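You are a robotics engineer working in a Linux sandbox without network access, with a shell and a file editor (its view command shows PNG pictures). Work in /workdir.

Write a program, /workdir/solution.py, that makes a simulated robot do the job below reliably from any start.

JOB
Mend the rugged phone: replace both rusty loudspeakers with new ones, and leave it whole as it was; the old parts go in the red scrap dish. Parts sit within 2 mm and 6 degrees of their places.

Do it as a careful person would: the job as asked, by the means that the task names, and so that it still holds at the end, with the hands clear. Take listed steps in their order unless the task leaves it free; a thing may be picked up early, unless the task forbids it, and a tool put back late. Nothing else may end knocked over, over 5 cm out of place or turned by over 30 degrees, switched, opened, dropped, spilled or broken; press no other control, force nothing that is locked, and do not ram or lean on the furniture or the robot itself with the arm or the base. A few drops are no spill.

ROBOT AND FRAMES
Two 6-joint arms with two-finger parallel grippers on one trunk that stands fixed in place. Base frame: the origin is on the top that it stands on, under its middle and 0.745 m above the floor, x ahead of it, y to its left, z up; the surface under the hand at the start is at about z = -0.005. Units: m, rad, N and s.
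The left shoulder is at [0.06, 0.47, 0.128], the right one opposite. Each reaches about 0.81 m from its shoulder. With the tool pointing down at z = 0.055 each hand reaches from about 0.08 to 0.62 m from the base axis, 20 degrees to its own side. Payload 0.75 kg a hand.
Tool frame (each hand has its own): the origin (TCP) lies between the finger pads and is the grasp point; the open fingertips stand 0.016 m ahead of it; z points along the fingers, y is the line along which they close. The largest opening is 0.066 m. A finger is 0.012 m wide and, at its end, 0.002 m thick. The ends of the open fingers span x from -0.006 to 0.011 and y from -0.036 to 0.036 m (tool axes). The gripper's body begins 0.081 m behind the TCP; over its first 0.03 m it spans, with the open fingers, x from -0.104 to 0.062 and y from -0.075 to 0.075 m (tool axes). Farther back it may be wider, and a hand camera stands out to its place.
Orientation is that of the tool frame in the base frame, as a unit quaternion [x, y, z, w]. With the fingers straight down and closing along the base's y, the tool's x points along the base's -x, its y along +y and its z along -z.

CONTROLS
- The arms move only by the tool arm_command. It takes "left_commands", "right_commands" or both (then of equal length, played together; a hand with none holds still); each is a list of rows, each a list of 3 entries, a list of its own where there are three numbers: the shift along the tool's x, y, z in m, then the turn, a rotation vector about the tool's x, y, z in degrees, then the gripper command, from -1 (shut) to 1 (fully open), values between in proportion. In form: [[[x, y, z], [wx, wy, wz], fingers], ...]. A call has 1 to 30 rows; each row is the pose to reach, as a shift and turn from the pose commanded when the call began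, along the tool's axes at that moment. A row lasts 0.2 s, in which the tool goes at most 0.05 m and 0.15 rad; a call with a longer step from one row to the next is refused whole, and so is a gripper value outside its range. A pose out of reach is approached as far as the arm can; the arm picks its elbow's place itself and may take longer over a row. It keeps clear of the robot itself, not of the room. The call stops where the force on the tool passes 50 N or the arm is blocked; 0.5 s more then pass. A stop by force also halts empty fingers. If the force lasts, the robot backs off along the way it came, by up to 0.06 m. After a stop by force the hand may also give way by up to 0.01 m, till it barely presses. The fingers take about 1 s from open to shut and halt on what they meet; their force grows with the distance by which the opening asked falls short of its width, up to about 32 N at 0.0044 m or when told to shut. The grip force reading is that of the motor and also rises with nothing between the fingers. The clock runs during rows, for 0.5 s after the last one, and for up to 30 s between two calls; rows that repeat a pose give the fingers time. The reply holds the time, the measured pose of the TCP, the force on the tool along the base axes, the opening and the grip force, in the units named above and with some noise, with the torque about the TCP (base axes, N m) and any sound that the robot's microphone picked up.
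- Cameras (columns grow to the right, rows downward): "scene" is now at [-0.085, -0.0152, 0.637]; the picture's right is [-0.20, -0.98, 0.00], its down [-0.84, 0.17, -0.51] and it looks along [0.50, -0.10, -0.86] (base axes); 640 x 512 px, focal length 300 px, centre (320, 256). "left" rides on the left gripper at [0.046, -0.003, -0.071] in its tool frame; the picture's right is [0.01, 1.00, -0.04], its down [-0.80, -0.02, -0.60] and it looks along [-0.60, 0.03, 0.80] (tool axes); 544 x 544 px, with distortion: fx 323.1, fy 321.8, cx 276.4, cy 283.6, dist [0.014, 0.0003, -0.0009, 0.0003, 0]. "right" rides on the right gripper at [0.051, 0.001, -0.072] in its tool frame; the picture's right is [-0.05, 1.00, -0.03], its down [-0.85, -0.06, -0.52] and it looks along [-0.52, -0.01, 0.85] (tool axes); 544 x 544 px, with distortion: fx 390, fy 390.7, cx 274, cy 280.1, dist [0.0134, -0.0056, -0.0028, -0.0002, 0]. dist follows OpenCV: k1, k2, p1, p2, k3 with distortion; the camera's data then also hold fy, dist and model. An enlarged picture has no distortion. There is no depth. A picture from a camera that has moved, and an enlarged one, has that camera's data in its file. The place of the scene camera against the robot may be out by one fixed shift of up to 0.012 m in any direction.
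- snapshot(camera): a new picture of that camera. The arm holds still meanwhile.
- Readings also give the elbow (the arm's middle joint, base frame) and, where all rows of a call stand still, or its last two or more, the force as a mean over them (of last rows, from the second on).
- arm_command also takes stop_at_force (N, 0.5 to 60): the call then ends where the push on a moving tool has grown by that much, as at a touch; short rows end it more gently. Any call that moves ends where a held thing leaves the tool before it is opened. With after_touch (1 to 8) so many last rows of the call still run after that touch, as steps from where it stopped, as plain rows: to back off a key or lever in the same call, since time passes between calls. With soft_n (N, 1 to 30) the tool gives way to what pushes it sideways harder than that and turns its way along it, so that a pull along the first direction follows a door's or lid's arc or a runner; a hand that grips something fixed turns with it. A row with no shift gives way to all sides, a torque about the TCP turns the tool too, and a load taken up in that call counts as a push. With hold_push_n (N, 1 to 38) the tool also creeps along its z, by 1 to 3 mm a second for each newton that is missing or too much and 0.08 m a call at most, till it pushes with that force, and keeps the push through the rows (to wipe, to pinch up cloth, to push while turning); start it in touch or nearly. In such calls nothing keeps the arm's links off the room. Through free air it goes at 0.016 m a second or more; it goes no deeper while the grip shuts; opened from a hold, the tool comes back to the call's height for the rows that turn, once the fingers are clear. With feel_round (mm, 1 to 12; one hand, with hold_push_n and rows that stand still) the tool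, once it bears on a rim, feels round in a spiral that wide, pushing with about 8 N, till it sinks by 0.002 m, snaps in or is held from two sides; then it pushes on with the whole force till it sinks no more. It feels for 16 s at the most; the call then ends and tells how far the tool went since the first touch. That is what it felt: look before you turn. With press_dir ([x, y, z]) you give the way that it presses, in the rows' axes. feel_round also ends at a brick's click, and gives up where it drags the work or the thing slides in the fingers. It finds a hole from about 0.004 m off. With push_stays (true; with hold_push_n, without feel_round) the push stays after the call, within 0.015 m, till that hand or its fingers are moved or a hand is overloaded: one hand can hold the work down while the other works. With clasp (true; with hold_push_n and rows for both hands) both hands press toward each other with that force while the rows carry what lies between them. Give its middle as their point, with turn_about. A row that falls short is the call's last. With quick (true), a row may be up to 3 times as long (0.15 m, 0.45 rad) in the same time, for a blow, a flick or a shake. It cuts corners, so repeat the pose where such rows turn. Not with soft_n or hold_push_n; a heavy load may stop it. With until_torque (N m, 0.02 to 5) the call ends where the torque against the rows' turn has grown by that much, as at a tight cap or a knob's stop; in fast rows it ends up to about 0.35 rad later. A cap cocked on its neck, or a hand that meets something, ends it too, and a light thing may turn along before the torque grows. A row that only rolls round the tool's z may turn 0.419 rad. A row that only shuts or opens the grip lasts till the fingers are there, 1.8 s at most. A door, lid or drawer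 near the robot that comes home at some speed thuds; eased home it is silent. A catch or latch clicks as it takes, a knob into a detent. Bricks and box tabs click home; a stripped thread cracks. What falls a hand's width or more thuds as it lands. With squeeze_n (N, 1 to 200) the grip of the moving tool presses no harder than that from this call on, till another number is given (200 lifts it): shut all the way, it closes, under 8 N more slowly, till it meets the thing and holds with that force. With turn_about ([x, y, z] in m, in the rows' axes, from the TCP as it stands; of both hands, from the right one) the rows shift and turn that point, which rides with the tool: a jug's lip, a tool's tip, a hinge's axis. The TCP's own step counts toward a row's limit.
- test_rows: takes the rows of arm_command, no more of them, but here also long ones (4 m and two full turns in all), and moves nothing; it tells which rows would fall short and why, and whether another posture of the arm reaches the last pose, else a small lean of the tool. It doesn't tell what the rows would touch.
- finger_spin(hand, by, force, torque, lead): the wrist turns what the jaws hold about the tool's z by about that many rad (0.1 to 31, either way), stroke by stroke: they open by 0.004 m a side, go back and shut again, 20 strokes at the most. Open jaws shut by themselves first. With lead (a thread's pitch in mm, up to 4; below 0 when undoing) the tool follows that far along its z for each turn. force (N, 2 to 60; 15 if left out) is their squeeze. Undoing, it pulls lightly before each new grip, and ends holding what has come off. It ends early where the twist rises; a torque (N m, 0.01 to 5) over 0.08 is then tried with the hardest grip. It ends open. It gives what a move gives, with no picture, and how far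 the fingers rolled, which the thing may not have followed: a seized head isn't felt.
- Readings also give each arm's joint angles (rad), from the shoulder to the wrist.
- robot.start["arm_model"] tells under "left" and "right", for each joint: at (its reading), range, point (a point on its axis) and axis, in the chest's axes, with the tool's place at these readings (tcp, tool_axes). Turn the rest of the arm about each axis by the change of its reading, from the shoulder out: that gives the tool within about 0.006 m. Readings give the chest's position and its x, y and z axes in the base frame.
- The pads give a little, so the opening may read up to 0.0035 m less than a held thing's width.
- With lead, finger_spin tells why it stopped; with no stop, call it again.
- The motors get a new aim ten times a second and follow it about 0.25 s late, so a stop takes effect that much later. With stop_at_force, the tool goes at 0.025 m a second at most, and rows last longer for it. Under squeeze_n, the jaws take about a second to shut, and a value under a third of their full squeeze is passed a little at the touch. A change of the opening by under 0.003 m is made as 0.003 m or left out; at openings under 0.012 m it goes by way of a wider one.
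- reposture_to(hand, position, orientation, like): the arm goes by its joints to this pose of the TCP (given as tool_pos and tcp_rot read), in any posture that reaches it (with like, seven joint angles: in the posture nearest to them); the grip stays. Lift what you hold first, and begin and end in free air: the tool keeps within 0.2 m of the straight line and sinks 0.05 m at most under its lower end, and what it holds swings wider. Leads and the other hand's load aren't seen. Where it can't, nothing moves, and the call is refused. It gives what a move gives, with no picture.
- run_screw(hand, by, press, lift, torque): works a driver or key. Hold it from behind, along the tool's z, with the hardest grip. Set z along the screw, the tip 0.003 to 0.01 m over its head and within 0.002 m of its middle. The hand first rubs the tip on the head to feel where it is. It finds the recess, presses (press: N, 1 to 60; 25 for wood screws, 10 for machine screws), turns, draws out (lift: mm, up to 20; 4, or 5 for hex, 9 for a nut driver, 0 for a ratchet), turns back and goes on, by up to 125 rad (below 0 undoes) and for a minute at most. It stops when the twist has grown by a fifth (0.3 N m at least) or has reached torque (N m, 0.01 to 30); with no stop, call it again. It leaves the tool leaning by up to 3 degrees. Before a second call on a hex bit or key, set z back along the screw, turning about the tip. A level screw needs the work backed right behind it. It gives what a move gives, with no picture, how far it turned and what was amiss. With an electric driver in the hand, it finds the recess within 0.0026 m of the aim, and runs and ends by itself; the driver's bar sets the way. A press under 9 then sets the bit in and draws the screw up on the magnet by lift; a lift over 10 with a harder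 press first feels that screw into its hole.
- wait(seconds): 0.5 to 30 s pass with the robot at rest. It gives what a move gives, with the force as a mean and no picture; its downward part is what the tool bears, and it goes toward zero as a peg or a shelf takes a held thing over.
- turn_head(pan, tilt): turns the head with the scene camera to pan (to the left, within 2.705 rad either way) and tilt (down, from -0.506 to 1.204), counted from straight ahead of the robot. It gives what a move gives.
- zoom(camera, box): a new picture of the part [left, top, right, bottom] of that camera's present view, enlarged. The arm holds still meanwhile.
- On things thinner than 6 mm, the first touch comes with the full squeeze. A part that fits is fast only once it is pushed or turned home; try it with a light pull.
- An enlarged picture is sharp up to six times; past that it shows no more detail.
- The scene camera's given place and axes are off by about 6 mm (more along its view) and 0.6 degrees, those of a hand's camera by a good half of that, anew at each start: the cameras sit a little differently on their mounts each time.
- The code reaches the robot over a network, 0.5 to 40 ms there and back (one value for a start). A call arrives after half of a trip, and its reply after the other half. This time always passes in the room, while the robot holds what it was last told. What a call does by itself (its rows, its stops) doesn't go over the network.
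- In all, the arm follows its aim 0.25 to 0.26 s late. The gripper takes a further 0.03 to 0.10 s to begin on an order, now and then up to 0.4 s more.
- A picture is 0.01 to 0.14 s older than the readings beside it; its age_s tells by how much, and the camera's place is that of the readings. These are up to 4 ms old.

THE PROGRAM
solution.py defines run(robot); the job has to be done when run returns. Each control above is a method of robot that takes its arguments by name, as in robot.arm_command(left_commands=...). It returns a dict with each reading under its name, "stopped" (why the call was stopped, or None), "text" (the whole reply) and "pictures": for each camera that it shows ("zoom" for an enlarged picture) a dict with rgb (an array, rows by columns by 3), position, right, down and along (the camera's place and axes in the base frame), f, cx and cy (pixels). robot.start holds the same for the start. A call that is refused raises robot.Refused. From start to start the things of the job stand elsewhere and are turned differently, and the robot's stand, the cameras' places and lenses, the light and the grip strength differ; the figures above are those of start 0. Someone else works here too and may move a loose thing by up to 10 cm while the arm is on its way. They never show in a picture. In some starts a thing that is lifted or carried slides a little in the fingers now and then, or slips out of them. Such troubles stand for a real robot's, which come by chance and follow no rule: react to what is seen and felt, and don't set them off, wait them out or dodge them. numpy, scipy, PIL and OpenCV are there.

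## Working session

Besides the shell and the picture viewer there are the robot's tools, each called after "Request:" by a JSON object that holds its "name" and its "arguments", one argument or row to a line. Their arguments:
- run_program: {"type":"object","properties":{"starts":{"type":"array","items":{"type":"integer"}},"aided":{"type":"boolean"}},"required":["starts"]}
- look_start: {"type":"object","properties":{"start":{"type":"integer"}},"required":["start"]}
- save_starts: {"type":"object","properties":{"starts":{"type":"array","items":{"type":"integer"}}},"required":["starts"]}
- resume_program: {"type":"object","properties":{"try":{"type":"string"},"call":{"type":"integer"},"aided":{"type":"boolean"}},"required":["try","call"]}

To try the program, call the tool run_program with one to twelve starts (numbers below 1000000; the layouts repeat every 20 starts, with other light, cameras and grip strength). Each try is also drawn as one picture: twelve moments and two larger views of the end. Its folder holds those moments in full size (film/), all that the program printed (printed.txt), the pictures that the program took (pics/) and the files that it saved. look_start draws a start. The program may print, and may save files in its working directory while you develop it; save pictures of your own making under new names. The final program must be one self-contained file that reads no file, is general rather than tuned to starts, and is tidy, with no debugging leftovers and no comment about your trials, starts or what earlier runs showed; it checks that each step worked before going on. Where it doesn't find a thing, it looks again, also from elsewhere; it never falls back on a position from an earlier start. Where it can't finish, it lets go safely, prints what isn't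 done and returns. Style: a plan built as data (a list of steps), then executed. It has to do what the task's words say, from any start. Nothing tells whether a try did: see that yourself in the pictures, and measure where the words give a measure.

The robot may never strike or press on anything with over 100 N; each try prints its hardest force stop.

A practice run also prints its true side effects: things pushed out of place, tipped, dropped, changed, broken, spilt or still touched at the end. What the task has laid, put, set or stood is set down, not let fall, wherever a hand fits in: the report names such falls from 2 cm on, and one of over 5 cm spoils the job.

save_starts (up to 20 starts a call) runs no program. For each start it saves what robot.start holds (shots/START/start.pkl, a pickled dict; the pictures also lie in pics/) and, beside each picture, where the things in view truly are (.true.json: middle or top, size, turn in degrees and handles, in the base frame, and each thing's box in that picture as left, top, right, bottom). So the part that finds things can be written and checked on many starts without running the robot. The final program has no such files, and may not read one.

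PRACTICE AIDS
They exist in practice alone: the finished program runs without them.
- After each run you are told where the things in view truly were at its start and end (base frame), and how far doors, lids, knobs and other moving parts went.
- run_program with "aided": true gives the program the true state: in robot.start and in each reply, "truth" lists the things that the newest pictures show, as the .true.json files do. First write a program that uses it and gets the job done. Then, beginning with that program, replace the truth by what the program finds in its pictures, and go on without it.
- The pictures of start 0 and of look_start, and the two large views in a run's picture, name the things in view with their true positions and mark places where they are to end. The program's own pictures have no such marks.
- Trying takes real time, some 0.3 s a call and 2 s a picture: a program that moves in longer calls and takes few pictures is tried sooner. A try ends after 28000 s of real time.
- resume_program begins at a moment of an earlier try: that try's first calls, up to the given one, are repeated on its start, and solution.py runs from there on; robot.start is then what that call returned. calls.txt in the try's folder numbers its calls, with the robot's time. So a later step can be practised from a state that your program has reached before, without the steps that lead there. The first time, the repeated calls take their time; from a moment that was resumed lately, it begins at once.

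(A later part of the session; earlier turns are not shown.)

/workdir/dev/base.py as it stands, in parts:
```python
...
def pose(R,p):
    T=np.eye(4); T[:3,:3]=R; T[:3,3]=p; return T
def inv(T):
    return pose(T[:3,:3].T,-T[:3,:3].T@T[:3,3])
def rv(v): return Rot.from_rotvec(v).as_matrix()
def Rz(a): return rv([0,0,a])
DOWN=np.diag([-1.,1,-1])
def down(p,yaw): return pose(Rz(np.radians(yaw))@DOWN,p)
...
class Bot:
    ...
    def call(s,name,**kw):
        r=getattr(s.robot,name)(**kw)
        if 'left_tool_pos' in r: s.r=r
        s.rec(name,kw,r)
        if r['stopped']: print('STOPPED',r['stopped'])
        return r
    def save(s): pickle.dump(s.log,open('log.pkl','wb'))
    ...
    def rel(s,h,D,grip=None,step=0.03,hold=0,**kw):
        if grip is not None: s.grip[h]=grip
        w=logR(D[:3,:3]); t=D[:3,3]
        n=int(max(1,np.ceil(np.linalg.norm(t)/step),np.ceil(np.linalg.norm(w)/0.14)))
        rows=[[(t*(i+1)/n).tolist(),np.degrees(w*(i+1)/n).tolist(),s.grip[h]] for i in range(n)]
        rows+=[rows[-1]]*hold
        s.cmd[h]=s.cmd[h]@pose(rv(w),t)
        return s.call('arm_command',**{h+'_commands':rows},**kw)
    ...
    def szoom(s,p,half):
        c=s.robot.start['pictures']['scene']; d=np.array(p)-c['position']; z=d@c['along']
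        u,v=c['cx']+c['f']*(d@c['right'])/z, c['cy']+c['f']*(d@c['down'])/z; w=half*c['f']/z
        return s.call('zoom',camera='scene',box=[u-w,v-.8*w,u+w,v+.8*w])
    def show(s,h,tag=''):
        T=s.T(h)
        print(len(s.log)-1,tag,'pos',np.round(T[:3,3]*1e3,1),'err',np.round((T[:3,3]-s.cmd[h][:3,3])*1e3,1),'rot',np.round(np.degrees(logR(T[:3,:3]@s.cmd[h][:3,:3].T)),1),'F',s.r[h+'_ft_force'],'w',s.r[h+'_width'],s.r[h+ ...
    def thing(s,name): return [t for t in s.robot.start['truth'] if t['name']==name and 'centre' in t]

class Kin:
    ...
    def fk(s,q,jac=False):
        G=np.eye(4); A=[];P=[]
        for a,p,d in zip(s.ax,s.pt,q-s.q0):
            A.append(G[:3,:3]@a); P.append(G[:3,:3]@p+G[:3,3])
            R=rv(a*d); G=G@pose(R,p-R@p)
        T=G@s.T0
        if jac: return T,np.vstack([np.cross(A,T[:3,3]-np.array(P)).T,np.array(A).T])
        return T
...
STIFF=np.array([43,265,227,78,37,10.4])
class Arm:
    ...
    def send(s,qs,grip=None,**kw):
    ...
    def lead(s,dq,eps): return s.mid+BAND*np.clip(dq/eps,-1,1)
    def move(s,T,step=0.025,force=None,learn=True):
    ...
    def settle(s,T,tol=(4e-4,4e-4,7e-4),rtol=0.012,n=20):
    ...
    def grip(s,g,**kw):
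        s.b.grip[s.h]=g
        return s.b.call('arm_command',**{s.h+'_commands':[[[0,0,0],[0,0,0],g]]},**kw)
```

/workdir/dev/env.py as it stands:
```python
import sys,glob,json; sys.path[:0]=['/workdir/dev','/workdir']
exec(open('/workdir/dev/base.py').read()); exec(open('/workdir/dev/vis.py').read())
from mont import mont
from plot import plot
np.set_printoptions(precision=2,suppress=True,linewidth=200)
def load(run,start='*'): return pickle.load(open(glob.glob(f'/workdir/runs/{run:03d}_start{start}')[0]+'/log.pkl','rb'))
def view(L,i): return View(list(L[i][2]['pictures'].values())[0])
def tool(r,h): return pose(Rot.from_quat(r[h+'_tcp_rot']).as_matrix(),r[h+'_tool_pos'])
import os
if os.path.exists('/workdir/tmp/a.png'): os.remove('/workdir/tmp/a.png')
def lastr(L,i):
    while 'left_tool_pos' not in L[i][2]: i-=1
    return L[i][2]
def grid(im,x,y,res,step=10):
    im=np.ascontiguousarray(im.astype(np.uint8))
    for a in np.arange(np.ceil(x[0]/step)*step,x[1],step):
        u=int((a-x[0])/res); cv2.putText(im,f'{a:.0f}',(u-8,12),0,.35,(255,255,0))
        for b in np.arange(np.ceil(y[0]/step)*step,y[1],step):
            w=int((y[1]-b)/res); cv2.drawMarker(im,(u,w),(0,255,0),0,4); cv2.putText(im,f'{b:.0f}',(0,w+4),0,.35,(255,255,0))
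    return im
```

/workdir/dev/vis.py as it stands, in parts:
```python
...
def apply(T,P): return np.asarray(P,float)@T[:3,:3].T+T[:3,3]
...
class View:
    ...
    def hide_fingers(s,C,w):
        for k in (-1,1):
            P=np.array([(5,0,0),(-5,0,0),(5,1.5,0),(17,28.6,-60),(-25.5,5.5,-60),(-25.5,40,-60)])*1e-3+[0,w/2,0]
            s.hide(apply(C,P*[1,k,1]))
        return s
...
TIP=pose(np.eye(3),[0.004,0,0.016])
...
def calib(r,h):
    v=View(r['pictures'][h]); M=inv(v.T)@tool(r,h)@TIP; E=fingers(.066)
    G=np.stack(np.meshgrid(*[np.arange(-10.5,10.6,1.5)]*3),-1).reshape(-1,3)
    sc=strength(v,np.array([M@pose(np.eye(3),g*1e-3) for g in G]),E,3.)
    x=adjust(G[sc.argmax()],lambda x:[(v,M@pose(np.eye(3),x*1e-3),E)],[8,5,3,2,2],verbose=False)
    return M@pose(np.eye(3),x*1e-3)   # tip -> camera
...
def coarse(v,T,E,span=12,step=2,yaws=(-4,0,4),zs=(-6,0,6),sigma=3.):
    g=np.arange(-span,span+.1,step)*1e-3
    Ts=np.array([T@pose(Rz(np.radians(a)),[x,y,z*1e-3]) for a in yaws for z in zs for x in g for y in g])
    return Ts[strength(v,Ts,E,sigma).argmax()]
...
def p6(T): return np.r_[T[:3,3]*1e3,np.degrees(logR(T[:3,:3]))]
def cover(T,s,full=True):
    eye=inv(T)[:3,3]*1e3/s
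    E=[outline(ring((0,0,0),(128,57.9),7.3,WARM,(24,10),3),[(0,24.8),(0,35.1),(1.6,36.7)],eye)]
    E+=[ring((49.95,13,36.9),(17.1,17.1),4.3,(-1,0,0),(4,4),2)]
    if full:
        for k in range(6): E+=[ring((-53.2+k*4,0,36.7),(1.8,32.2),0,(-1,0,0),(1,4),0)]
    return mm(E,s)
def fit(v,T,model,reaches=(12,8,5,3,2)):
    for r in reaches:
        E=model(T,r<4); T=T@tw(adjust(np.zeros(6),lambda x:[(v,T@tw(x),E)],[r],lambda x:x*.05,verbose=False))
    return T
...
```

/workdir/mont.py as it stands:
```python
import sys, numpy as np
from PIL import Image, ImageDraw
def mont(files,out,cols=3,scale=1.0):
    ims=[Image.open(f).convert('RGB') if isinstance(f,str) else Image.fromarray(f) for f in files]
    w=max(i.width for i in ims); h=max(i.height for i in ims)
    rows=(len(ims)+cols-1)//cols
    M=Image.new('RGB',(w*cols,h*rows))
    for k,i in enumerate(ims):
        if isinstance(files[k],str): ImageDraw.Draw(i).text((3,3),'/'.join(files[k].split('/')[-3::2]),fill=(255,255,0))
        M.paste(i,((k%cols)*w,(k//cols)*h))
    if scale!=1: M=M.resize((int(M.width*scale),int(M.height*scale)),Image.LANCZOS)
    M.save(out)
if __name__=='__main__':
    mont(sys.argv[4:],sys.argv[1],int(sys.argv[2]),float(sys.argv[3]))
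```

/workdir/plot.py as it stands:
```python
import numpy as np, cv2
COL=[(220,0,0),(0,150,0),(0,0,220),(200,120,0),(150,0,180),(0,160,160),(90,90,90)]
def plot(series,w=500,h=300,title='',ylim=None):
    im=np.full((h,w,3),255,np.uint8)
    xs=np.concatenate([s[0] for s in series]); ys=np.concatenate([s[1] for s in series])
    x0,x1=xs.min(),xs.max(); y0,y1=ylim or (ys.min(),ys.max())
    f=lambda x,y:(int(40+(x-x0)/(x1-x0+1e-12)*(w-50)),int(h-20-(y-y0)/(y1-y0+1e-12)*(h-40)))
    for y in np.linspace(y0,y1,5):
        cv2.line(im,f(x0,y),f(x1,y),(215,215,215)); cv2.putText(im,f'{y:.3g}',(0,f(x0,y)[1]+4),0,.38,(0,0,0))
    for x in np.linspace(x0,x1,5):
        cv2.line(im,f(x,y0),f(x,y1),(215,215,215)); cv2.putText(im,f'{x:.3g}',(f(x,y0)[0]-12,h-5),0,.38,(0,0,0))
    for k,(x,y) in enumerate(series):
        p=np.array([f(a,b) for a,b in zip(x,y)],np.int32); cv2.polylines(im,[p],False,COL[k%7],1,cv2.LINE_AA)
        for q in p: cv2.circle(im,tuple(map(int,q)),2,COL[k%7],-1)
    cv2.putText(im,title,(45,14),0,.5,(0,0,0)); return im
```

View /workdir/runs/016_start0/film.png

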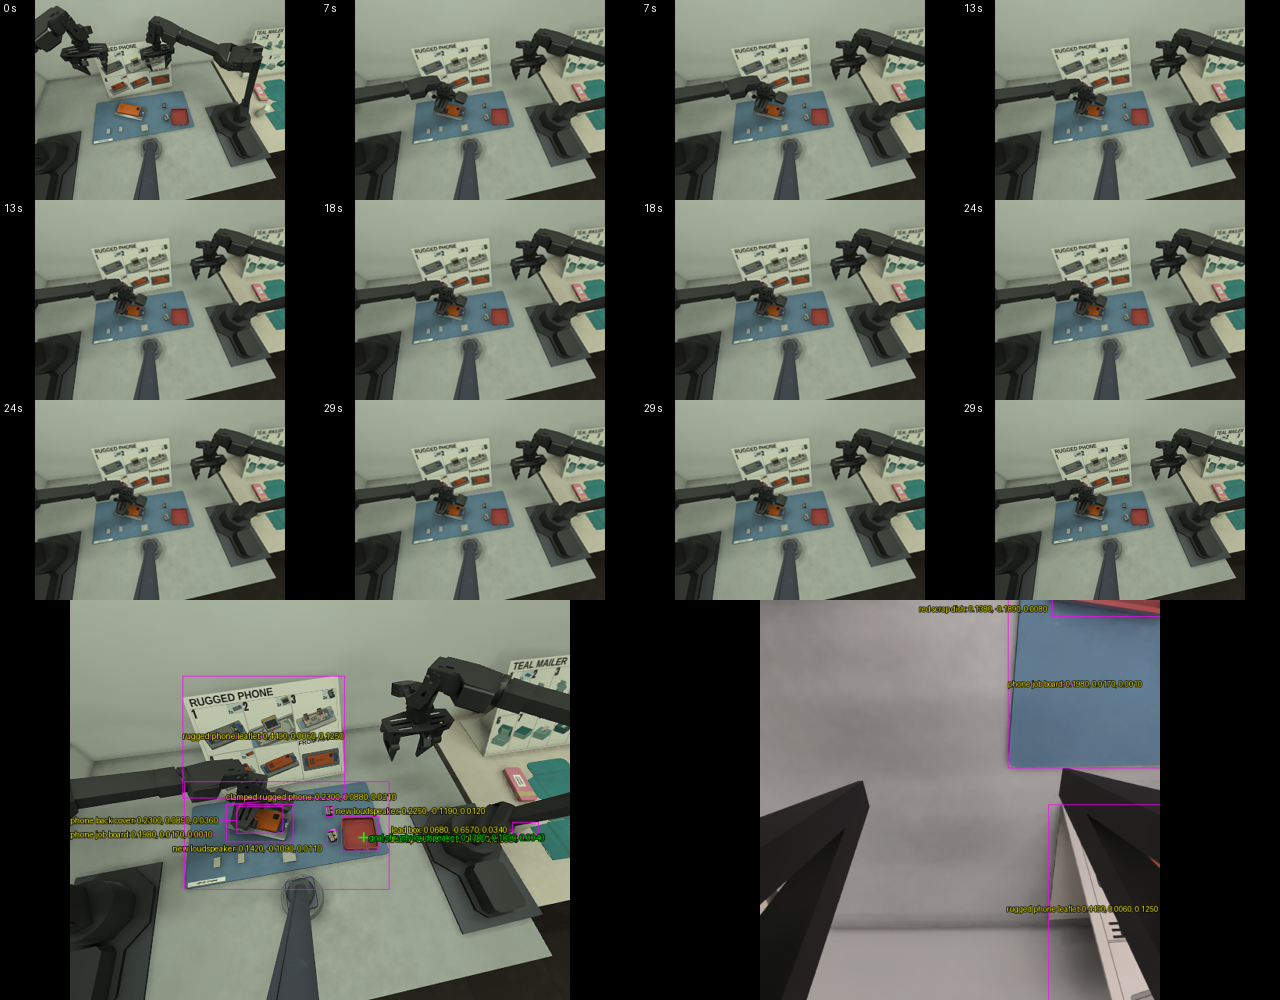

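```bash
cd /workdir && cat > dev/e7.py <<'EOF'
def run(robot):
    np.set_printoptions(precision=1,suppress=True,linewidth=250)
    b=Bot(robot); h='left'
    def step(tag,t=(0,0,0),w=(0,0,0),**kw):
        r=b.rel(h,pose(rv(np.radians(w)),np.array(t)*1e-3),grip=-1,**kw); b.show(h,tag); print('   M',r['left_moment'])
        return 'pop' in r['text']
    try:
        for tag,t,w,kw in [('sq',(0,0,0),(0,0,0),dict(squeeze_n=200,hold=3)),
            ('tw+',(0,0,0),(0,0,3),{}),('tw-',(0,0,0),(0,0,-6),{}),('tw0',(0,0,0),(0,0,3),{}),
            ('ro+',(0,0,0),(2,0,0),{}),('ro+',(0,0,0),(2,0,0),{}),('ro-',(0,0,0),(-6,0,0),{}),('ro-',(0,0,0),(-2,0,0),{}),('ro0',(0,0,0),(4,0,0),{}),
            ('pi+',(0,0,0),(0,4,0),{}),('pi-',(0,0,0),(0,-8,0),{}),('pi0',(0,0,0),(0,4,0),{})]:
            if step(tag,t,w,**kw): break
    finally: b.save()
EOF
cat dev/base.py dev/vis.py dev/e7.py > solution.py; python3 lint.py solution.py | head -5
```

```text
(no output)
```

Request:
{"name": "resume_program", "arguments": {
  "try": "016_start0",
  "call": 19,
  "aided": true
}}

```text
start 0: the program ran to its end; ended at 28 s after 12 calls; force stops 0; side effects: mend cover is still touched; picture: runs/017_start0/film.png
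truly, at the start (base frame, m): clamped rugged phone middle [0.229, 0.09, 0.017], turned -114.0 degrees; new loudspeaker middle [0.225, -0.119, 0.011], turned -96.0 degrees; new loudspeaker middle [0.142, -0.109, 0.011], turned -79.0 degrees; phone back cover middle [0.229, 0.09, 0.032], turned -114.0 degrees; red scrap dish top [0.138, -0.189, 0.004], turned -99.0 degrees; rugged phone leaflet middle [0.449, 0.006, 0.125], turned -88.0 degrees; phone job board middle [0.198, 0.017, 0.001], turned -91.0 degrees; red scrap dish middle [0.138, -0.189, 0.008], turned -99.0 degrees
truly, at the end (base frame, m): clamped rugged phone middle [0.229, 0.09, 0.017], turned -114.0 degrees; new loudspeaker middle [0.225, -0.119, 0.012], turned -96.0 degrees; new loudspeaker middle [0.142, -0.109, 0.011], turned -79.0 degrees; phone back cover middle [0.229, 0.09, 0.032], turned -114.0 degrees; red scrap dish top [0.138, -0.189, 0.004], turned -99.0 degrees; phone job board middle [0.198, 0.017, 0.001], turned -91.0 degrees; rugged phone leaflet middle [0.449, 0.006, 0.125], turned -88.0 degrees; red scrap dish middle [0.138, -0.189, 0.008], turned -99.0 degrees; lead box middle [0.068, -0.657, 0.034], turned -37.0 degrees
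1 sq pos [233.4  92.5  48.9] err [0. 0. 0.] rot [0. 0. 0.] F [-1.1, 3.8, 0.1] w 0.0571 31.7 []
   M [0.01, 0.02, -0.11]
2 tw+ pos [233.3  92.3  49. ] err [-0.1 -0.2  0.1] rot [-0.1 -0.   2.4] F [-2.7, 3.2, -0.3] w 0.0574 31.4 []
   M [0.05, -0.12, 0.94]
3 tw- pos [233.   91.8  48.7] err [-0.4 -0.7 -0.2] rot [-0.2 -0.1 -2.3] F [1.1, 1.3, -0.8] w 0.0574 31.0 []
   M [0.09, 0.28, -0.97]
4 tw0 pos [233.   91.8  48.7] err [-0.4 -0.7 -0.2] rot [-0.  -0.2  0.7] F [-0.2, 2.6, -0.5] w 0.0574 31.8 []
   M [0.11, 0.09, 0.31]
5 ro+ pos [234.   91.6  49.6] err [ 0.6 -0.9  0.7] rot [-0.5 -0.6  0.6] F [-1.6, 3.9, 0.3] w 0.0571 31.8 []
   M [-0.23, -0.42, 0.3]
6 ro+ pos [235.1  90.8  50.6] err [ 1.7 -1.7  1.7] rot [-0.9 -1.   0.4] F [-1.5, 3.8, 0.0] w 0.0571 30.9 []
   M [-0.14, -0.56, 0.18]
7 ro- pos [232.8  92.2  48.5] err [-0.6 -0.3 -0.4] rot [0.4 0.9 0.4] F [0.7, -3.6, 3.4] w 0.0574 31.1 []
   M [0.39, 0.72, 0.04]
8 ro- pos [231.9  92.9  49.1] err [-1.5  0.4  0.2] rot [0.4 0.9 0.4] F [1.4, -1.5, 4.5] w 0.0571 31.3 []
   M [0.46, 0.82, 0.06]
9 ro0 pos [233.2  92.   48.3] err [-0.2 -0.5 -0.6] rot [-0.5 -0.6  0.2] F [-0.8, 3.2, 0.7] w 0.0571 32.0 []
   M [-0.1, -0.45, 0.22]
10 pi+ pos [233.   91.5  48.3] err [-0.4 -1.  -0.6] rot [-1.  -0.1  0.1] F [-1.4, 2.3, -2.1] w 0.0574 30.7 []
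   M [-0.38, -0.18, 0.08]
11 pi- pos [232.9  92.6  48.1] err [-0.5  0.1 -0.8] rot [ 1.  -0.2 -0.2] F [1.9, -1.6, 1.8] w 0.0574 32.1 []
   M [0.38, -0.03, -0.02]
12 pi0 pos [232.8  92.2  48.3] err [-0.6 -0.3 -0.6] rot [-0.8  0.3 -0.1] F [-1.0, 2.6, -0.7] w 0.0574 31.4 []
   M [-0.29, 0.06, -0.07]
```

```bash
cd /workdir
cat > dev/e8.py <<'EOF'
def run(robot):
    np.set_printoptions(precision=1,suppress=True,linewidth=250)
    b=Bot(robot); h='left'; a=Arm(b,h); ar=Arm(b,'right'); C=calib(robot.start,h)
    try:
        c=b.thing('clamped rugged phone')[0]; s=c['size'][0]/.176
        W=pose(Rz(np.radians(c['yaw'])),c['centre'][:2]+c['foot_top_z'][:1]); p=apply(W,[0,0,.03])
        ar.move(down([0.25,-0.3,0.2],0))
        at=lambda x,y,z:W@down(np.array([x,y,z])*1e-3*s,0)@inv(TIP)
        def look():
            v=View(b.call('snapshot',camera=h)['pictures'][h]).hide_fingers(C,b.r[h+'_width']); H=a.T()@TIP@inv(C)
            T=inv(H)@W; T=fit(v,coarse(v,T,cover(T,s,0),span=16),lambda T,f:cover(T,s,f)); look.t=p6(inv(T)@C@pose(DOWN,[0,0,0]))
            return H@T
        a.move(at(0,0,70)); W=look(); a.move(at(0,0,42)); a.settle(at(0,0,42)); W=look(); a.move(at(0,0,31),step=.004); a.settle(at(0,0,31)); W=look()
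        r=a.grip(-1,squeeze_n=20); T=a.T(); out=[]; pop='pop' in r['text']
        print('s',round(s,3),'tip',look.t,'w',r['left_width'],'pop at grip',pop)
        q=a.q(); J=a.K.fk(q,True)[1]; dq=np.linalg.solve(J,[0,0,1,0,0,0]); q0=a.qc.copy(); q1=q+a.lead(dq,.2)
        for f in list(np.arange(-1,0,.25))+list(range(0,20,1)):
            if pop or a.T()[2,3]>T[2,3]+.003: break
            r=a.send([q1+(q1-q0)*min(f,0)+J[:3].T@[0,0,max(f,0)]/STIFF]*2); pop='pop' in r['text']; out.append(r['left_ft_force'][2])
        print('pop',pop,'f',f,out)
        if pop:
            a.move(at(0,0,45),step=.004); a.move(at(0,0,90)); b.call('snapshot',camera=h); T=a.T(); T[:3,3]=[.25,.3,.15]; a.move(T)
            r=b.szoom(p,0.09); r=b.szoom(p,0.05)
    finally: b.save()
EOF
cat dev/base.py dev/vis.py dev/e8.py > solution.py; python3 lint.py solution.py | head -5
```

```text
(no output)
```

Request:
{"name": "run_program", "arguments": {
  "starts": [2,3,4,5,6,7,20,40],
  "aided": true
}}

```text
start 2: the program ran to its end; ended at 31 s after 33 calls; force stops 0; side effects: mend cover is still touched; picture: runs/018_start2/film.png
truly, at the start (base frame, m): clamped rugged phone middle [0.25, 0.103, 0.022], turned -88.0 degrees; new loudspeaker middle [0.319, -0.108, 0.017], turned -86.0 degrees; new loudspeaker middle [0.25, -0.119, 0.017], turned -77.0 degrees; phone back cover middle [0.25, 0.103, 0.038], turned -88.0 degrees; red scrap dish top [0.303, -0.205, 0.009], turned 104.0 degrees; phone job board middle [0.269, 0.018, 0.006], turned -81.0 degrees; red scrap dish middle [0.303, -0.205, 0.013], turned 104.0 degrees; rugged phone leaflet middle [0.521, 0.105, 0.122], turned -81.0 degrees
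truly, at the end (base frame, m): clamped rugged phone middle [0.25, 0.103, 0.022], turned -88.0 degrees; rugged phone battery middle [0.25, 0.116, 0.036], turned -88.0 degrees; new loudspeaker middle [0.319, -0.108, 0.017], turned -86.0 degrees; new loudspeaker middle [0.25, -0.119, 0.017], turned -77.0 degrees; phone back cover middle [0.244, 0.295, 0.134], turned -87.0 degrees; rusty loudspeaker middle [0.248, 0.152, 0.036], turned -88.0 degrees; rusty loudspeaker middle [0.251, 0.08, 0.036], turned 92.0 degrees; red scrap dish top [0.303, -0.205, 0.009], turned 104.0 degrees; red scrap dish middle [0.303, -0.205, 0.013], turned 104.0 degrees; phone job board middle [0.269, 0.018, 0.006], turned -81.0 degrees; rugged phone leaflet middle [0.521, 0.105, 0.122], turned -81.0 degrees; lead box middle [0.165, -0.688, 0.01], turned 38.0 degrees
s 1.062 tip [-0.5 -0.1 33.4  0.1  0.2 -0.3] w 0.0605 pop at grip False
pop True f 1 [-0.8, 0.2, -0.3, 1.2, -0.6]

start 3: the program ran to its end; ended at 26 s after 27 calls; force stops 0; side effects: mend cover is still touched; picture: runs/018_start3/film.png
truly, at the start (base frame, m): clamped rugged phone middle [0.259, 0.112, 0.018], turned -71.0 degrees; new loudspeaker middle [0.288, -0.026, 0.013], turned -81.0 degrees; new loudspeaker middle [0.221, -0.043, 0.013], turned -72.0 degrees; phone back cover middle [0.259, 0.112, 0.032], turned -71.0 degrees; red scrap dish top [0.269, -0.135, 0.007], turned -124.0 degrees; red scrap dish middle [0.269, -0.135, 0.011], turned -124.0 degrees; phone job board middle [0.228, 0.093, 0.003], turned -76.0 degrees; rugged phone leaflet middle [0.492, 0.094, 0.121], turned -82.0 degrees
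truly, at the end (base frame, m): clamped rugged phone middle [0.259, 0.112, 0.018], turned -71.0 degrees; rugged phone battery middle [0.255, 0.124, 0.03], turned -71.0 degrees; new loudspeaker middle [0.288, -0.026, 0.013], turned -81.0 degrees; new loudspeaker middle [0.221, -0.043, 0.013], turned -72.0 degrees; phone back cover middle [0.254, 0.306, 0.137], turned -70.0 degrees; rusty loudspeaker middle [0.245, 0.154, 0.03], turned -71.0 degrees; rusty loudspeaker middle [0.266, 0.093, 0.03], turned 109.0 degrees; red scrap dish top [0.269, -0.135, 0.007], turned -124.0 degrees; red scrap dish middle [0.269, -0.135, 0.011], turned -124.0 degrees; phone job board middle [0.228, 0.093, 0.003], turned -76.0 degrees; rugged phone leaflet middle [0.492, 0.094, 0.121], turned -82.0 degrees; lead box middle [0.211, -0.607, 0.041], turned -76.0 degrees; wrapped phone middle [0.32, -0.647, 0.006], turned 55.0 degrees
s 0.943 tip [ 0.4 -0.4 29.5  0.2  0.  -0.4] w 0.0536 pop at grip False
pop True f 3 [-0.2, 0.4, -1.5, 0.0, -1.2, -2.0, -0.7]

start 4: the program ran to its end; ended at 37 s after 42 calls; force stops 0; side effects: mend cover is still touched; picture: runs/018_start4/film.png
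truly, at the start (base frame, m): clamped rugged phone middle [0.305, 0.106, 0.023], turned -105.0 degrees; new loudspeaker middle [0.282, -0.094, 0.018], turned -102.0 degrees; new loudspeaker middle [0.204, -0.08, 0.018], turned 94.0 degrees; phone back cover middle [0.305, 0.106, 0.039], turned -105.0 degrees; red scrap dish top [0.282, -0.206, 0.01], turned 88.0 degrees; red scrap dish middle [0.282, -0.206, 0.014], turned 88.0 degrees; phone job board middle [0.268, 0.052, 0.006], turned -97.0 degrees; rugged phone leaflet middle [0.519, 0.045, 0.125], turned -98.0 degrees
truly, at the end (base frame, m): clamped rugged phone middle [0.305, 0.106, 0.023], turned -105.0 degrees; rugged phone battery middle [0.308, 0.12, 0.037], turned -105.0 degrees; new loudspeaker middle [0.282, -0.094, 0.018], turned -102.0 degrees; new loudspeaker middle [0.204, -0.08, 0.018], turned 94.0 degrees; phone back cover middle [0.247, 0.301, 0.138], turned -106.0 degrees; rusty loudspeaker middle [0.318, 0.155, 0.037], turned -105.0 degrees; rusty loudspeaker middle [0.299, 0.084, 0.037], turned 75.0 degrees; red scrap dish top [0.282, -0.206, 0.01], turned 88.0 degrees; red scrap dish middle [0.282, -0.206, 0.014], turned 88.0 degrees; phone job board middle [0.268, 0.052, 0.006], turned -97.0 degrees; rugged phone leaflet middle [0.519, 0.045, 0.125], turned -98.0 degrees; lead box middle [0.084, -0.623, 0.009], turned 51.0 degrees; wrapped phone middle [0.174, -0.693, 0.007], turned -10.0 degrees
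s 1.074 tip [-0.9  1.1 32.6 -0.2  0.1 -0.1] w 0.0616 pop at grip False
pop True f 2 [0.1, -0.6, -0.3, -1.6, -2.1, 0.1]

start 5: the program ran to its end; ended at 34 s after 37 calls; force stops 0; side effects: mend cover is still touched; picture: runs/018_start5/film.png
truly, at the start (base frame, m): clamped rugged phone middle [0.344, 0.058, 0.018], turned -109.0 degrees; new loudspeaker middle [0.275, -0.153, 0.012], turned -111.0 degrees; new loudspeaker middle [0.207, -0.133, 0.012], turned -102.0 degrees; phone back cover middle [0.344, 0.058, 0.033], turned -109.0 degrees; red scrap dish top [0.181, -0.2, 0.005], turned -100.0 degrees; rugged phone leaflet middle [0.479, -0.221, 0.122], turned -105.0 degrees; phone job board middle [0.284, -0.015, 0.002], turned -106.0 degrees; red scrap dish middle [0.181, -0.2, 0.01], turned -100.0 degrees
truly, at the end (base frame, m): clamped rugged phone middle [0.344, 0.058, 0.018], turned -109.0 degrees; new loudspeaker middle [0.275, -0.153, 0.012], turned -111.0 degrees; new loudspeaker middle [0.207, -0.133, 0.012], turned -102.0 degrees; phone back cover middle [0.344, 0.058, 0.033], turned -109.0 degrees; red scrap dish top [0.181, -0.2, 0.005], turned -100.0 degrees; phone job board middle [0.284, -0.015, 0.002], turned -106.0 degrees; red scrap dish middle [0.181, -0.2, 0.01], turned -100.0 degrees; rugged phone leaflet middle [0.479, -0.221, 0.122], turned -105.0 degrees
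s 1.017 tip [ 0.1 -0.1 32.3 -0.1  0.3 -0.3] w 0.0581 pop at grip False
pop False f 9 [1.1, 0.3, -1.2, -3.0, -3.2, -3.8, -5.0, -6.1, -8.4, -9.2, -9.2, -9.3, -5.7]

start 6: the program ran to its end; ended at 30 s after 29 calls; force stops 0; side effects: mend cover is still touched; picture: runs/018_start6/film.png
truly, at the start (base frame, m): clamped rugged phone middle [0.266, 0.159, 0.019], turned -86.0 degrees; new loudspeaker middle [0.291, -0.11, 0.014], turned -86.0 degrees; new loudspeaker middle [0.215, -0.127, 0.014], turned 172.0 degrees; phone back cover middle [0.266, 0.159, 0.034], turned -86.0 degrees; red scrap dish top [0.289, -0.197, 0.007], turned 104.0 degrees; rugged phone leaflet middle [0.514, 0.113, 0.127], turned -82.0 degrees; red scrap dish middle [0.289, -0.197, 0.011], turned 104.0 degrees; phone job board middle [0.239, 0.019, 0.004], turned -81.0 degrees
truly, at the end (base frame, m): clamped rugged phone middle [0.267, 0.156, 0.022], turned -87.0 degrees; new loudspeaker middle [0.291, -0.11, 0.014], turned -86.0 degrees; new loudspeaker middle [0.215, -0.127, 0.014], turned 172.0 degrees; phone back cover middle [0.267, 0.156, 0.037], turned -87.0 degrees; red scrap dish top [0.289, -0.197, 0.007], turned 104.0 degrees; phone job board middle [0.239, 0.019, 0.004], turned -81.0 degrees; red scrap dish middle [0.289, -0.197, 0.011], turned 104.0 degrees; rugged phone leaflet middle [0.514, 0.113, 0.127], turned -82.0 degrees; lead box middle [0.196, -0.688, 0.007], turned 10.0 degrees
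s 0.966 tip [-0.2  0.9 29.9  0.1  0.1  0.2] w 0.0552 pop at grip False
pop False f 14 [0.7, 0.8, -0.3, -1.0, -7.3, -6.4, -7.6, -8.2, -8.5, -8.3, -8.2, -9.1, -8.4, -8.7, -10.3, -10.0, -11.9, -11.9]

start 7: the program ran to its end; ended at 34 s after 38 calls; force stops 0; side effects: mend cover is still touched; picture: runs/018_start7/film.png
truly, at the start (base frame, m): clamped rugged phone middle [0.357, 0.058, 0.019], turned -98.0 degrees; new loudspeaker middle [0.342, -0.122, 0.015], turned 92.0 degrees; new loudspeaker middle [0.267, -0.126, 0.015], turned 97.0 degrees; phone back cover middle [0.357, 0.058, 0.034], turned -98.0 degrees; red scrap dish top [0.32, -0.227, 0.008], turned 178.0 degrees; red scrap dish middle [0.32, -0.227, 0.012], turned 178.0 degrees; phone job board middle [0.303, 0.017, 0.004], turned -87.0 degrees; rugged phone leaflet middle [0.563, 0.072, 0.125], turned -84.0 degrees
truly, at the end (base frame, m): clamped rugged phone middle [0.357, 0.058, 0.019], turned -98.0 degrees; rugged phone battery middle [0.359, 0.07, 0.032], turned -98.0 degrees; new loudspeaker middle [0.342, -0.122, 0.015], turned 92.0 degrees; new loudspeaker middle [0.267, -0.126, 0.015], turned 97.0 degrees; phone back cover middle [0.251, 0.303, 0.136], turned -98.0 degrees; rusty loudspeaker middle [0.363, 0.103, 0.032], turned -98.0 degrees; rusty loudspeaker middle [0.354, 0.038, 0.032], turned 82.0 degrees; red scrap dish top [0.321, -0.227, 0.008], turned 178.0 degrees; red scrap dish middle [0.321, -0.227, 0.012], turned 178.0 degrees; phone job board middle [0.303, 0.017, 0.004], turned -87.0 degrees; rugged phone leaflet middle [0.563, 0.072, 0.125], turned -84.0 degrees; lead box middle [0.155, -0.671, 0.007], turned 6.0 degrees
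s 0.966 tip [ 0.3  0.3 30.9  0.2 -0.1  0.1] w 0.0551 pop at grip False
pop True f -0.25 [-0.6, -1.7, 1.6]

start 20: the program ran to its end; ended at 31 s after 34 calls; force stops 0; side effects: mend cover is still touched; picture: runs/018_start20/film.png
truly, at the start (base frame, m): clamped rugged phone middle [0.229, 0.09, 0.017], turned -114.0 degrees; new loudspeaker middle [0.225, -0.119, 0.011], turned -96.0 degrees; new loudspeaker middle [0.142, -0.109, 0.011], turned -79.0 degrees; phone back cover middle [0.229, 0.09, 0.032], turned -114.0 degrees; red scrap dish top [0.138, -0.189, 0.004], turned -99.0 degrees; rugged phone leaflet middle [0.449, 0.006, 0.125], turned -88.0 degrees; phone job board middle [0.198, 0.017, 0.001], turned -91.0 degrees; red scrap dish middle [0.138, -0.189, 0.008], turned -99.0 degrees
truly, at the end (base frame, m): clamped rugged phone middle [0.229, 0.09, 0.017], turned -114.0 degrees; rugged phone battery middle [0.234, 0.102, 0.029], turned -114.0 degrees; new loudspeaker middle [0.225, -0.119, 0.011], turned -96.0 degrees; new loudspeaker middle [0.142, -0.109, 0.011], turned -79.0 degrees; phone back cover middle [0.248, 0.297, 0.135], turned -114.0 degrees; rusty loudspeaker middle [0.248, 0.133, 0.03], turned -114.0 degrees; rusty loudspeaker middle [0.22, 0.071, 0.03], turned 66.0 degrees; red scrap dish top [0.138, -0.189, 0.004], turned -99.0 degrees; red scrap dish middle [0.138, -0.189, 0.008], turned -99.0 degrees; phone job board middle [0.198, 0.017, 0.001], turned -91.0 degrees; rugged phone leaflet middle [0.449, 0.006, 0.125], turned -88.0 degrees; lead box middle [0.068, -0.657, 0.034], turned -37.0 degrees
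s 1.006 tip [-0.1 -0.4 31.1  0.2  0.  -0.2] w 0.0573 pop at grip False
pop True f -0.25 [0.1, -1.4, -0.8]

start 40: the program ran to its end; ended at 44 s after 47 calls; force stops 0; side effects: mend cover is still touched; picture: runs/018_start40/film.png
truly, at the start (base frame, m): clamped rugged phone middle [0.229, 0.09, 0.017], turned -114.0 degrees; new loudspeaker middle [0.225, -0.119, 0.011], turned -96.0 degrees; new loudspeaker middle [0.142, -0.109, 0.011], turned -79.0 degrees; phone back cover middle [0.229, 0.09, 0.032], turned -114.0 degrees; red scrap dish top [0.138, -0.189, 0.004], turned -99.0 degrees; rugged phone leaflet middle [0.449, 0.006, 0.125], turned -88.0 degrees; phone job board middle [0.198, 0.017, 0.001], turned -91.0 degrees; red scrap dish middle [0.138, -0.189, 0.008], turned -99.0 degrees
truly, at the end (base frame, m): clamped rugged phone middle [0.23, 0.089, 0.018], turned -114.0 degrees; new loudspeaker middle [0.225, -0.119, 0.012], turned -96.0 degrees; new loudspeaker middle [0.142, -0.109, 0.011], turned -79.0 degrees; phone back cover middle [0.23, 0.089, 0.033], turned -114.0 degrees; red scrap dish top [0.138, -0.189, 0.004], turned -99.0 degrees; phone job board middle [0.198, 0.017, 0.001], turned -91.0 degrees; rugged phone leaflet middle [0.449, 0.006, 0.125], turned -88.0 degrees; red scrap dish middle [0.138, -0.189, 0.008], turned -99.0 degrees; lead box middle [0.068, -0.657, 0.034], turned -38.0 degrees
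s 1.006 tip [-0.   0.2 31.1 -0.  -0.  -0.2] w 0.0574 pop at grip False
pop False f 19 [2.7, 1.3, -0.1, -2.2, -6.0, -11.5, -11.9, -12.4, -11.5, -10.8, -13.1, -13.9, -14.2, -15.1, -13.9, -14.7, -15.2, -14.9, -16.0, -16.0, -15.9, -16.2, -16.2, -16.4]
```

```bash
cd /workdir
cat > tmp/t.py <<'EOF'
exec(open('dev/env.py').read())
ims=[]
for st in (20,4):
    L=load(18,st); ims+=[view(L,-2).rgb,view(L,-1).rgb]
    for t in L[-2][2]['truth']:
        if st==20: print({k:v for k,v in t.items() if k not in('box',)})
mont(ims,'tmp/a.png',2,1.0); print(ims[0].shape)
EOF
python3 tmp/t.py
```

```text
{'name': 'clamped rugged phone', 'centre': [0.229, 0.09, 0.017], 'size': [0.177, 0.084, 0.032], 'yaw': -114.0, 'tilt': 0, 'foot_top_z': [0.001, 0.033]}
{'name': 'rugged phone battery', 'centre': [0.234, 0.102, 0.029], 'size': [0.038, 0.038, 0.008], 'yaw': -114.0, 'tilt': 0, 'foot_top_z': [0.026, 0.033]}
{'name': 'new loudspeaker', 'centre': [0.225, -0.119, 0.011], 'size': [0.02, 0.03, 0.008], 'yaw': -96.0, 'tilt': 0, 'foot_top_z': [0.007, 0.016]}
{'name': 'new loudspeaker', 'centre': [0.142, -0.109, 0.011], 'size': [0.02, 0.03, 0.008], 'yaw': -79.0, 'tilt': 0, 'foot_top_z': [0.007, 0.016]}
{'name': 'phone back cover', 'centre': [0.248, 0.297, 0.135], 'size': [0.129, 0.058, 0.012], 'yaw': -114.0, 'tilt': 1, 'foot_top_z': [0.128, 0.141]}
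{'name': 'rusty loudspeaker', 'centre': [0.248, 0.133, 0.03], 'size': [0.02, 0.03, 0.008], 'yaw': -114.0, 'tilt': 0, 'foot_top_z': [0.026, 0.034]}
{'name': 'rusty loudspeaker', 'centre': [0.22, 0.071, 0.03], 'size': [0.02, 0.03, 0.008], 'yaw': 66.0, 'tilt': 0, 'foot_top_z': [0.026, 0.034]}
{'name': 'red scrap dish', 'top': [0.138, -0.189, 0.004], 'size': [0.089, 0.089], 'yaw': -99.0}
{'name': 'red scrap dish', 'centre': [0.138, -0.189, 0.008], 'size': [0.097, 0.097, 0.015], 'yaw': -99.0, 'tilt': 0, 'foot_top_z': [0.001, 0.016]}
{'name': 'phone job board', 'centre': [0.198, 0.017, 0.001], 'size': [0.558, 0.249, 0.013], 'yaw': -91.0, 'tilt': 0, 'foot_top_z': [-0.005, 0.007]}
{'name': 'rugged phone leaflet', 'centre': [0.449, 0.006, 0.125], 'size': [0.413, 0.189, 0.261], 'yaw': -88.0, 'tilt': 0, 'foot_top_z': [-0.005, 0.256]}
{'name': 'lead box', 'centre': [0.068, -0.657, 0.034], 'size': [0.078, 0.041, 0.021], 'yaw': -37.0, 'tilt': 90, 'foot_top_z': [-0.005, 0.073]}
(512, 640, 3)
```

View /workdir/tmp/a.png

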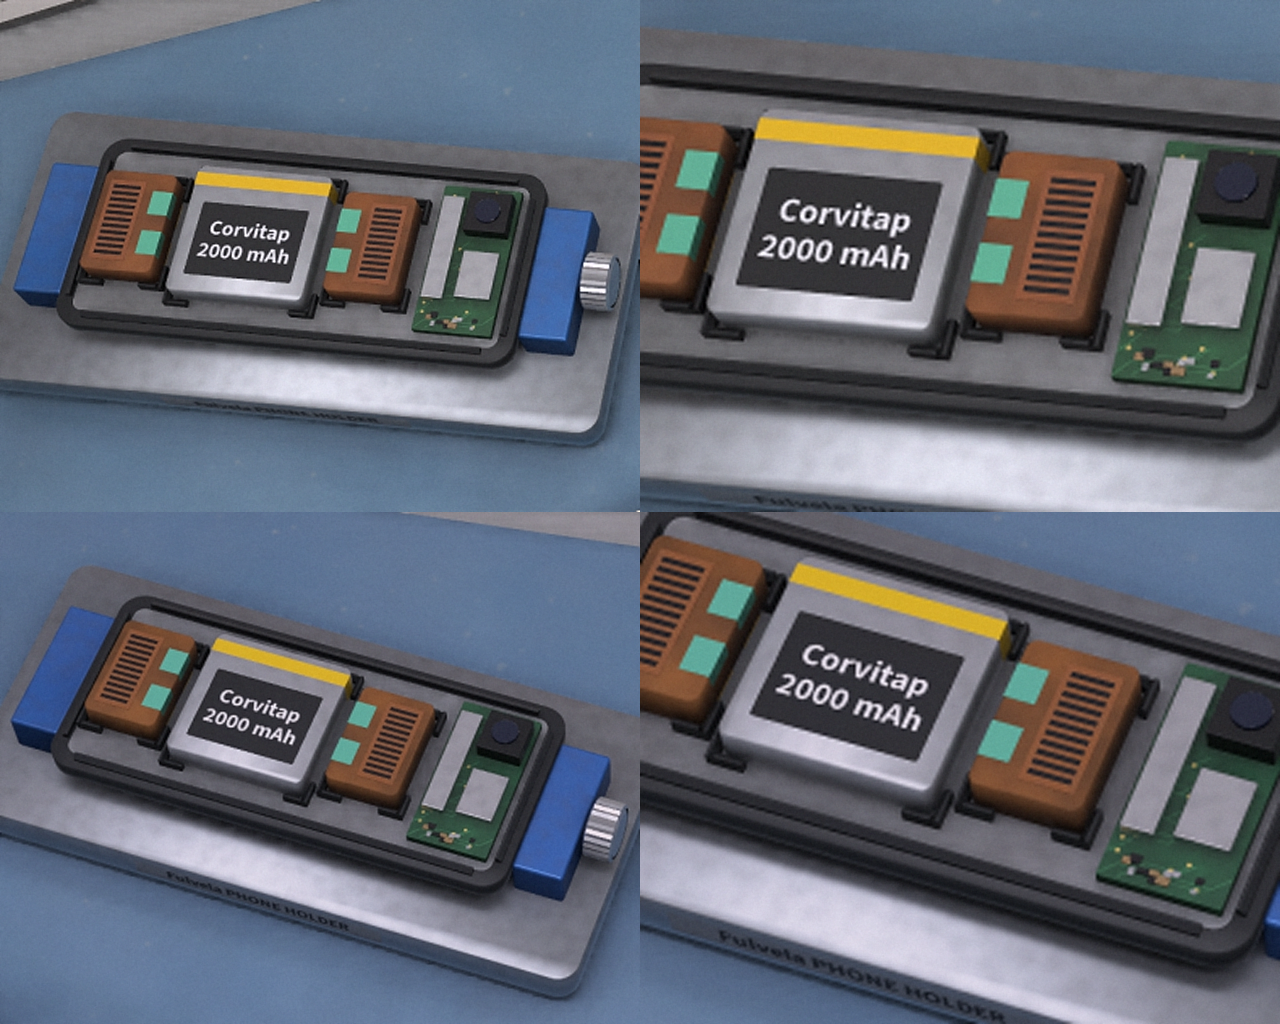

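```bash
cd /workdir && cat > dev/e9.py <<'EOF'
def run(robot):
    np.set_printoptions(precision=1,suppress=True,linewidth=250)
    b=Bot(robot); h='left'; a=Arm(b,h); ar=Arm(b,'right'); C=calib(robot.start,h)
    try:
        c=b.thing('clamped rugged phone')[0]; s=c['size'][0]/.176
        W=pose(Rz(np.radians(c['yaw'])),c['centre'][:2]+c['foot_top_z'][:1]); p=apply(W,[0,0,.03])
        ar.move(down([0.25,-0.3,0.2],0))
        at=lambda x,y,z:W@down(np.array([x,y,z])*1e-3*s,0)@inv(TIP)
        def look():
            v=View(b.call('snapshot',camera=h)['pictures'][h]).hide_fingers(C,b.r[h+'_width']); H=a.T()@TIP@inv(C)
            T=inv(H)@W; T=fit(v,coarse(v,T,cover(T,s,0),span=16),lambda T,f:cover(T,s,f)); look.t=p6(inv(T)@C@pose(DOWN,[0,0,0]))
            return H@T
        a.move(at(0,0,70)); W=look()
        for x,z,sq in [(0,31,20),(0,31,20),(0,27.5,20),(0,33.5,30),(0,31,10),(-35,31,20),(35,31,20)]:
            a.move(at(x,0,42)); a.settle(at(x,0,42)); W=look(); a.move(at(x,0,z),step=.004); a.settle(at(x,0,z)); W=look()
            r=a.grip(-1,squeeze_n=sq); T=a.T(); out=[]; pop='pop' in r['text']
            print((x,z,sq),'tip',look.t,'w',r['left_width'],'pop at grip',pop)
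            q=a.q(); J=a.K.fk(q,True)[1]; dq=np.linalg.solve(J,[0,0,1,0,0,0]); q0=a.qc.copy(); q1=q+a.lead(dq,.2)
            for f in list(np.arange(-1,0,.25))+list(range(0,12,2)):
                if pop or a.T()[2,3]>T[2,3]+.003: break
                r=a.send([q1+(q1-q0)*min(f,0)+J[:3].T@[0,0,max(f,0)]/STIFF]*2); pop='pop' in r['text']; out.append(r['left_ft_force'][2])
            print('   pop',pop,'f',f,out)
            if pop: break
            a.send([q0]); a.grip(1); a.move(at(x,0,42))
    finally: b.save()
EOF
cat dev/base.py dev/vis.py dev/e9.py > solution.py; python3 lint.py solution.py | head -5
```

```text
(no output)
```

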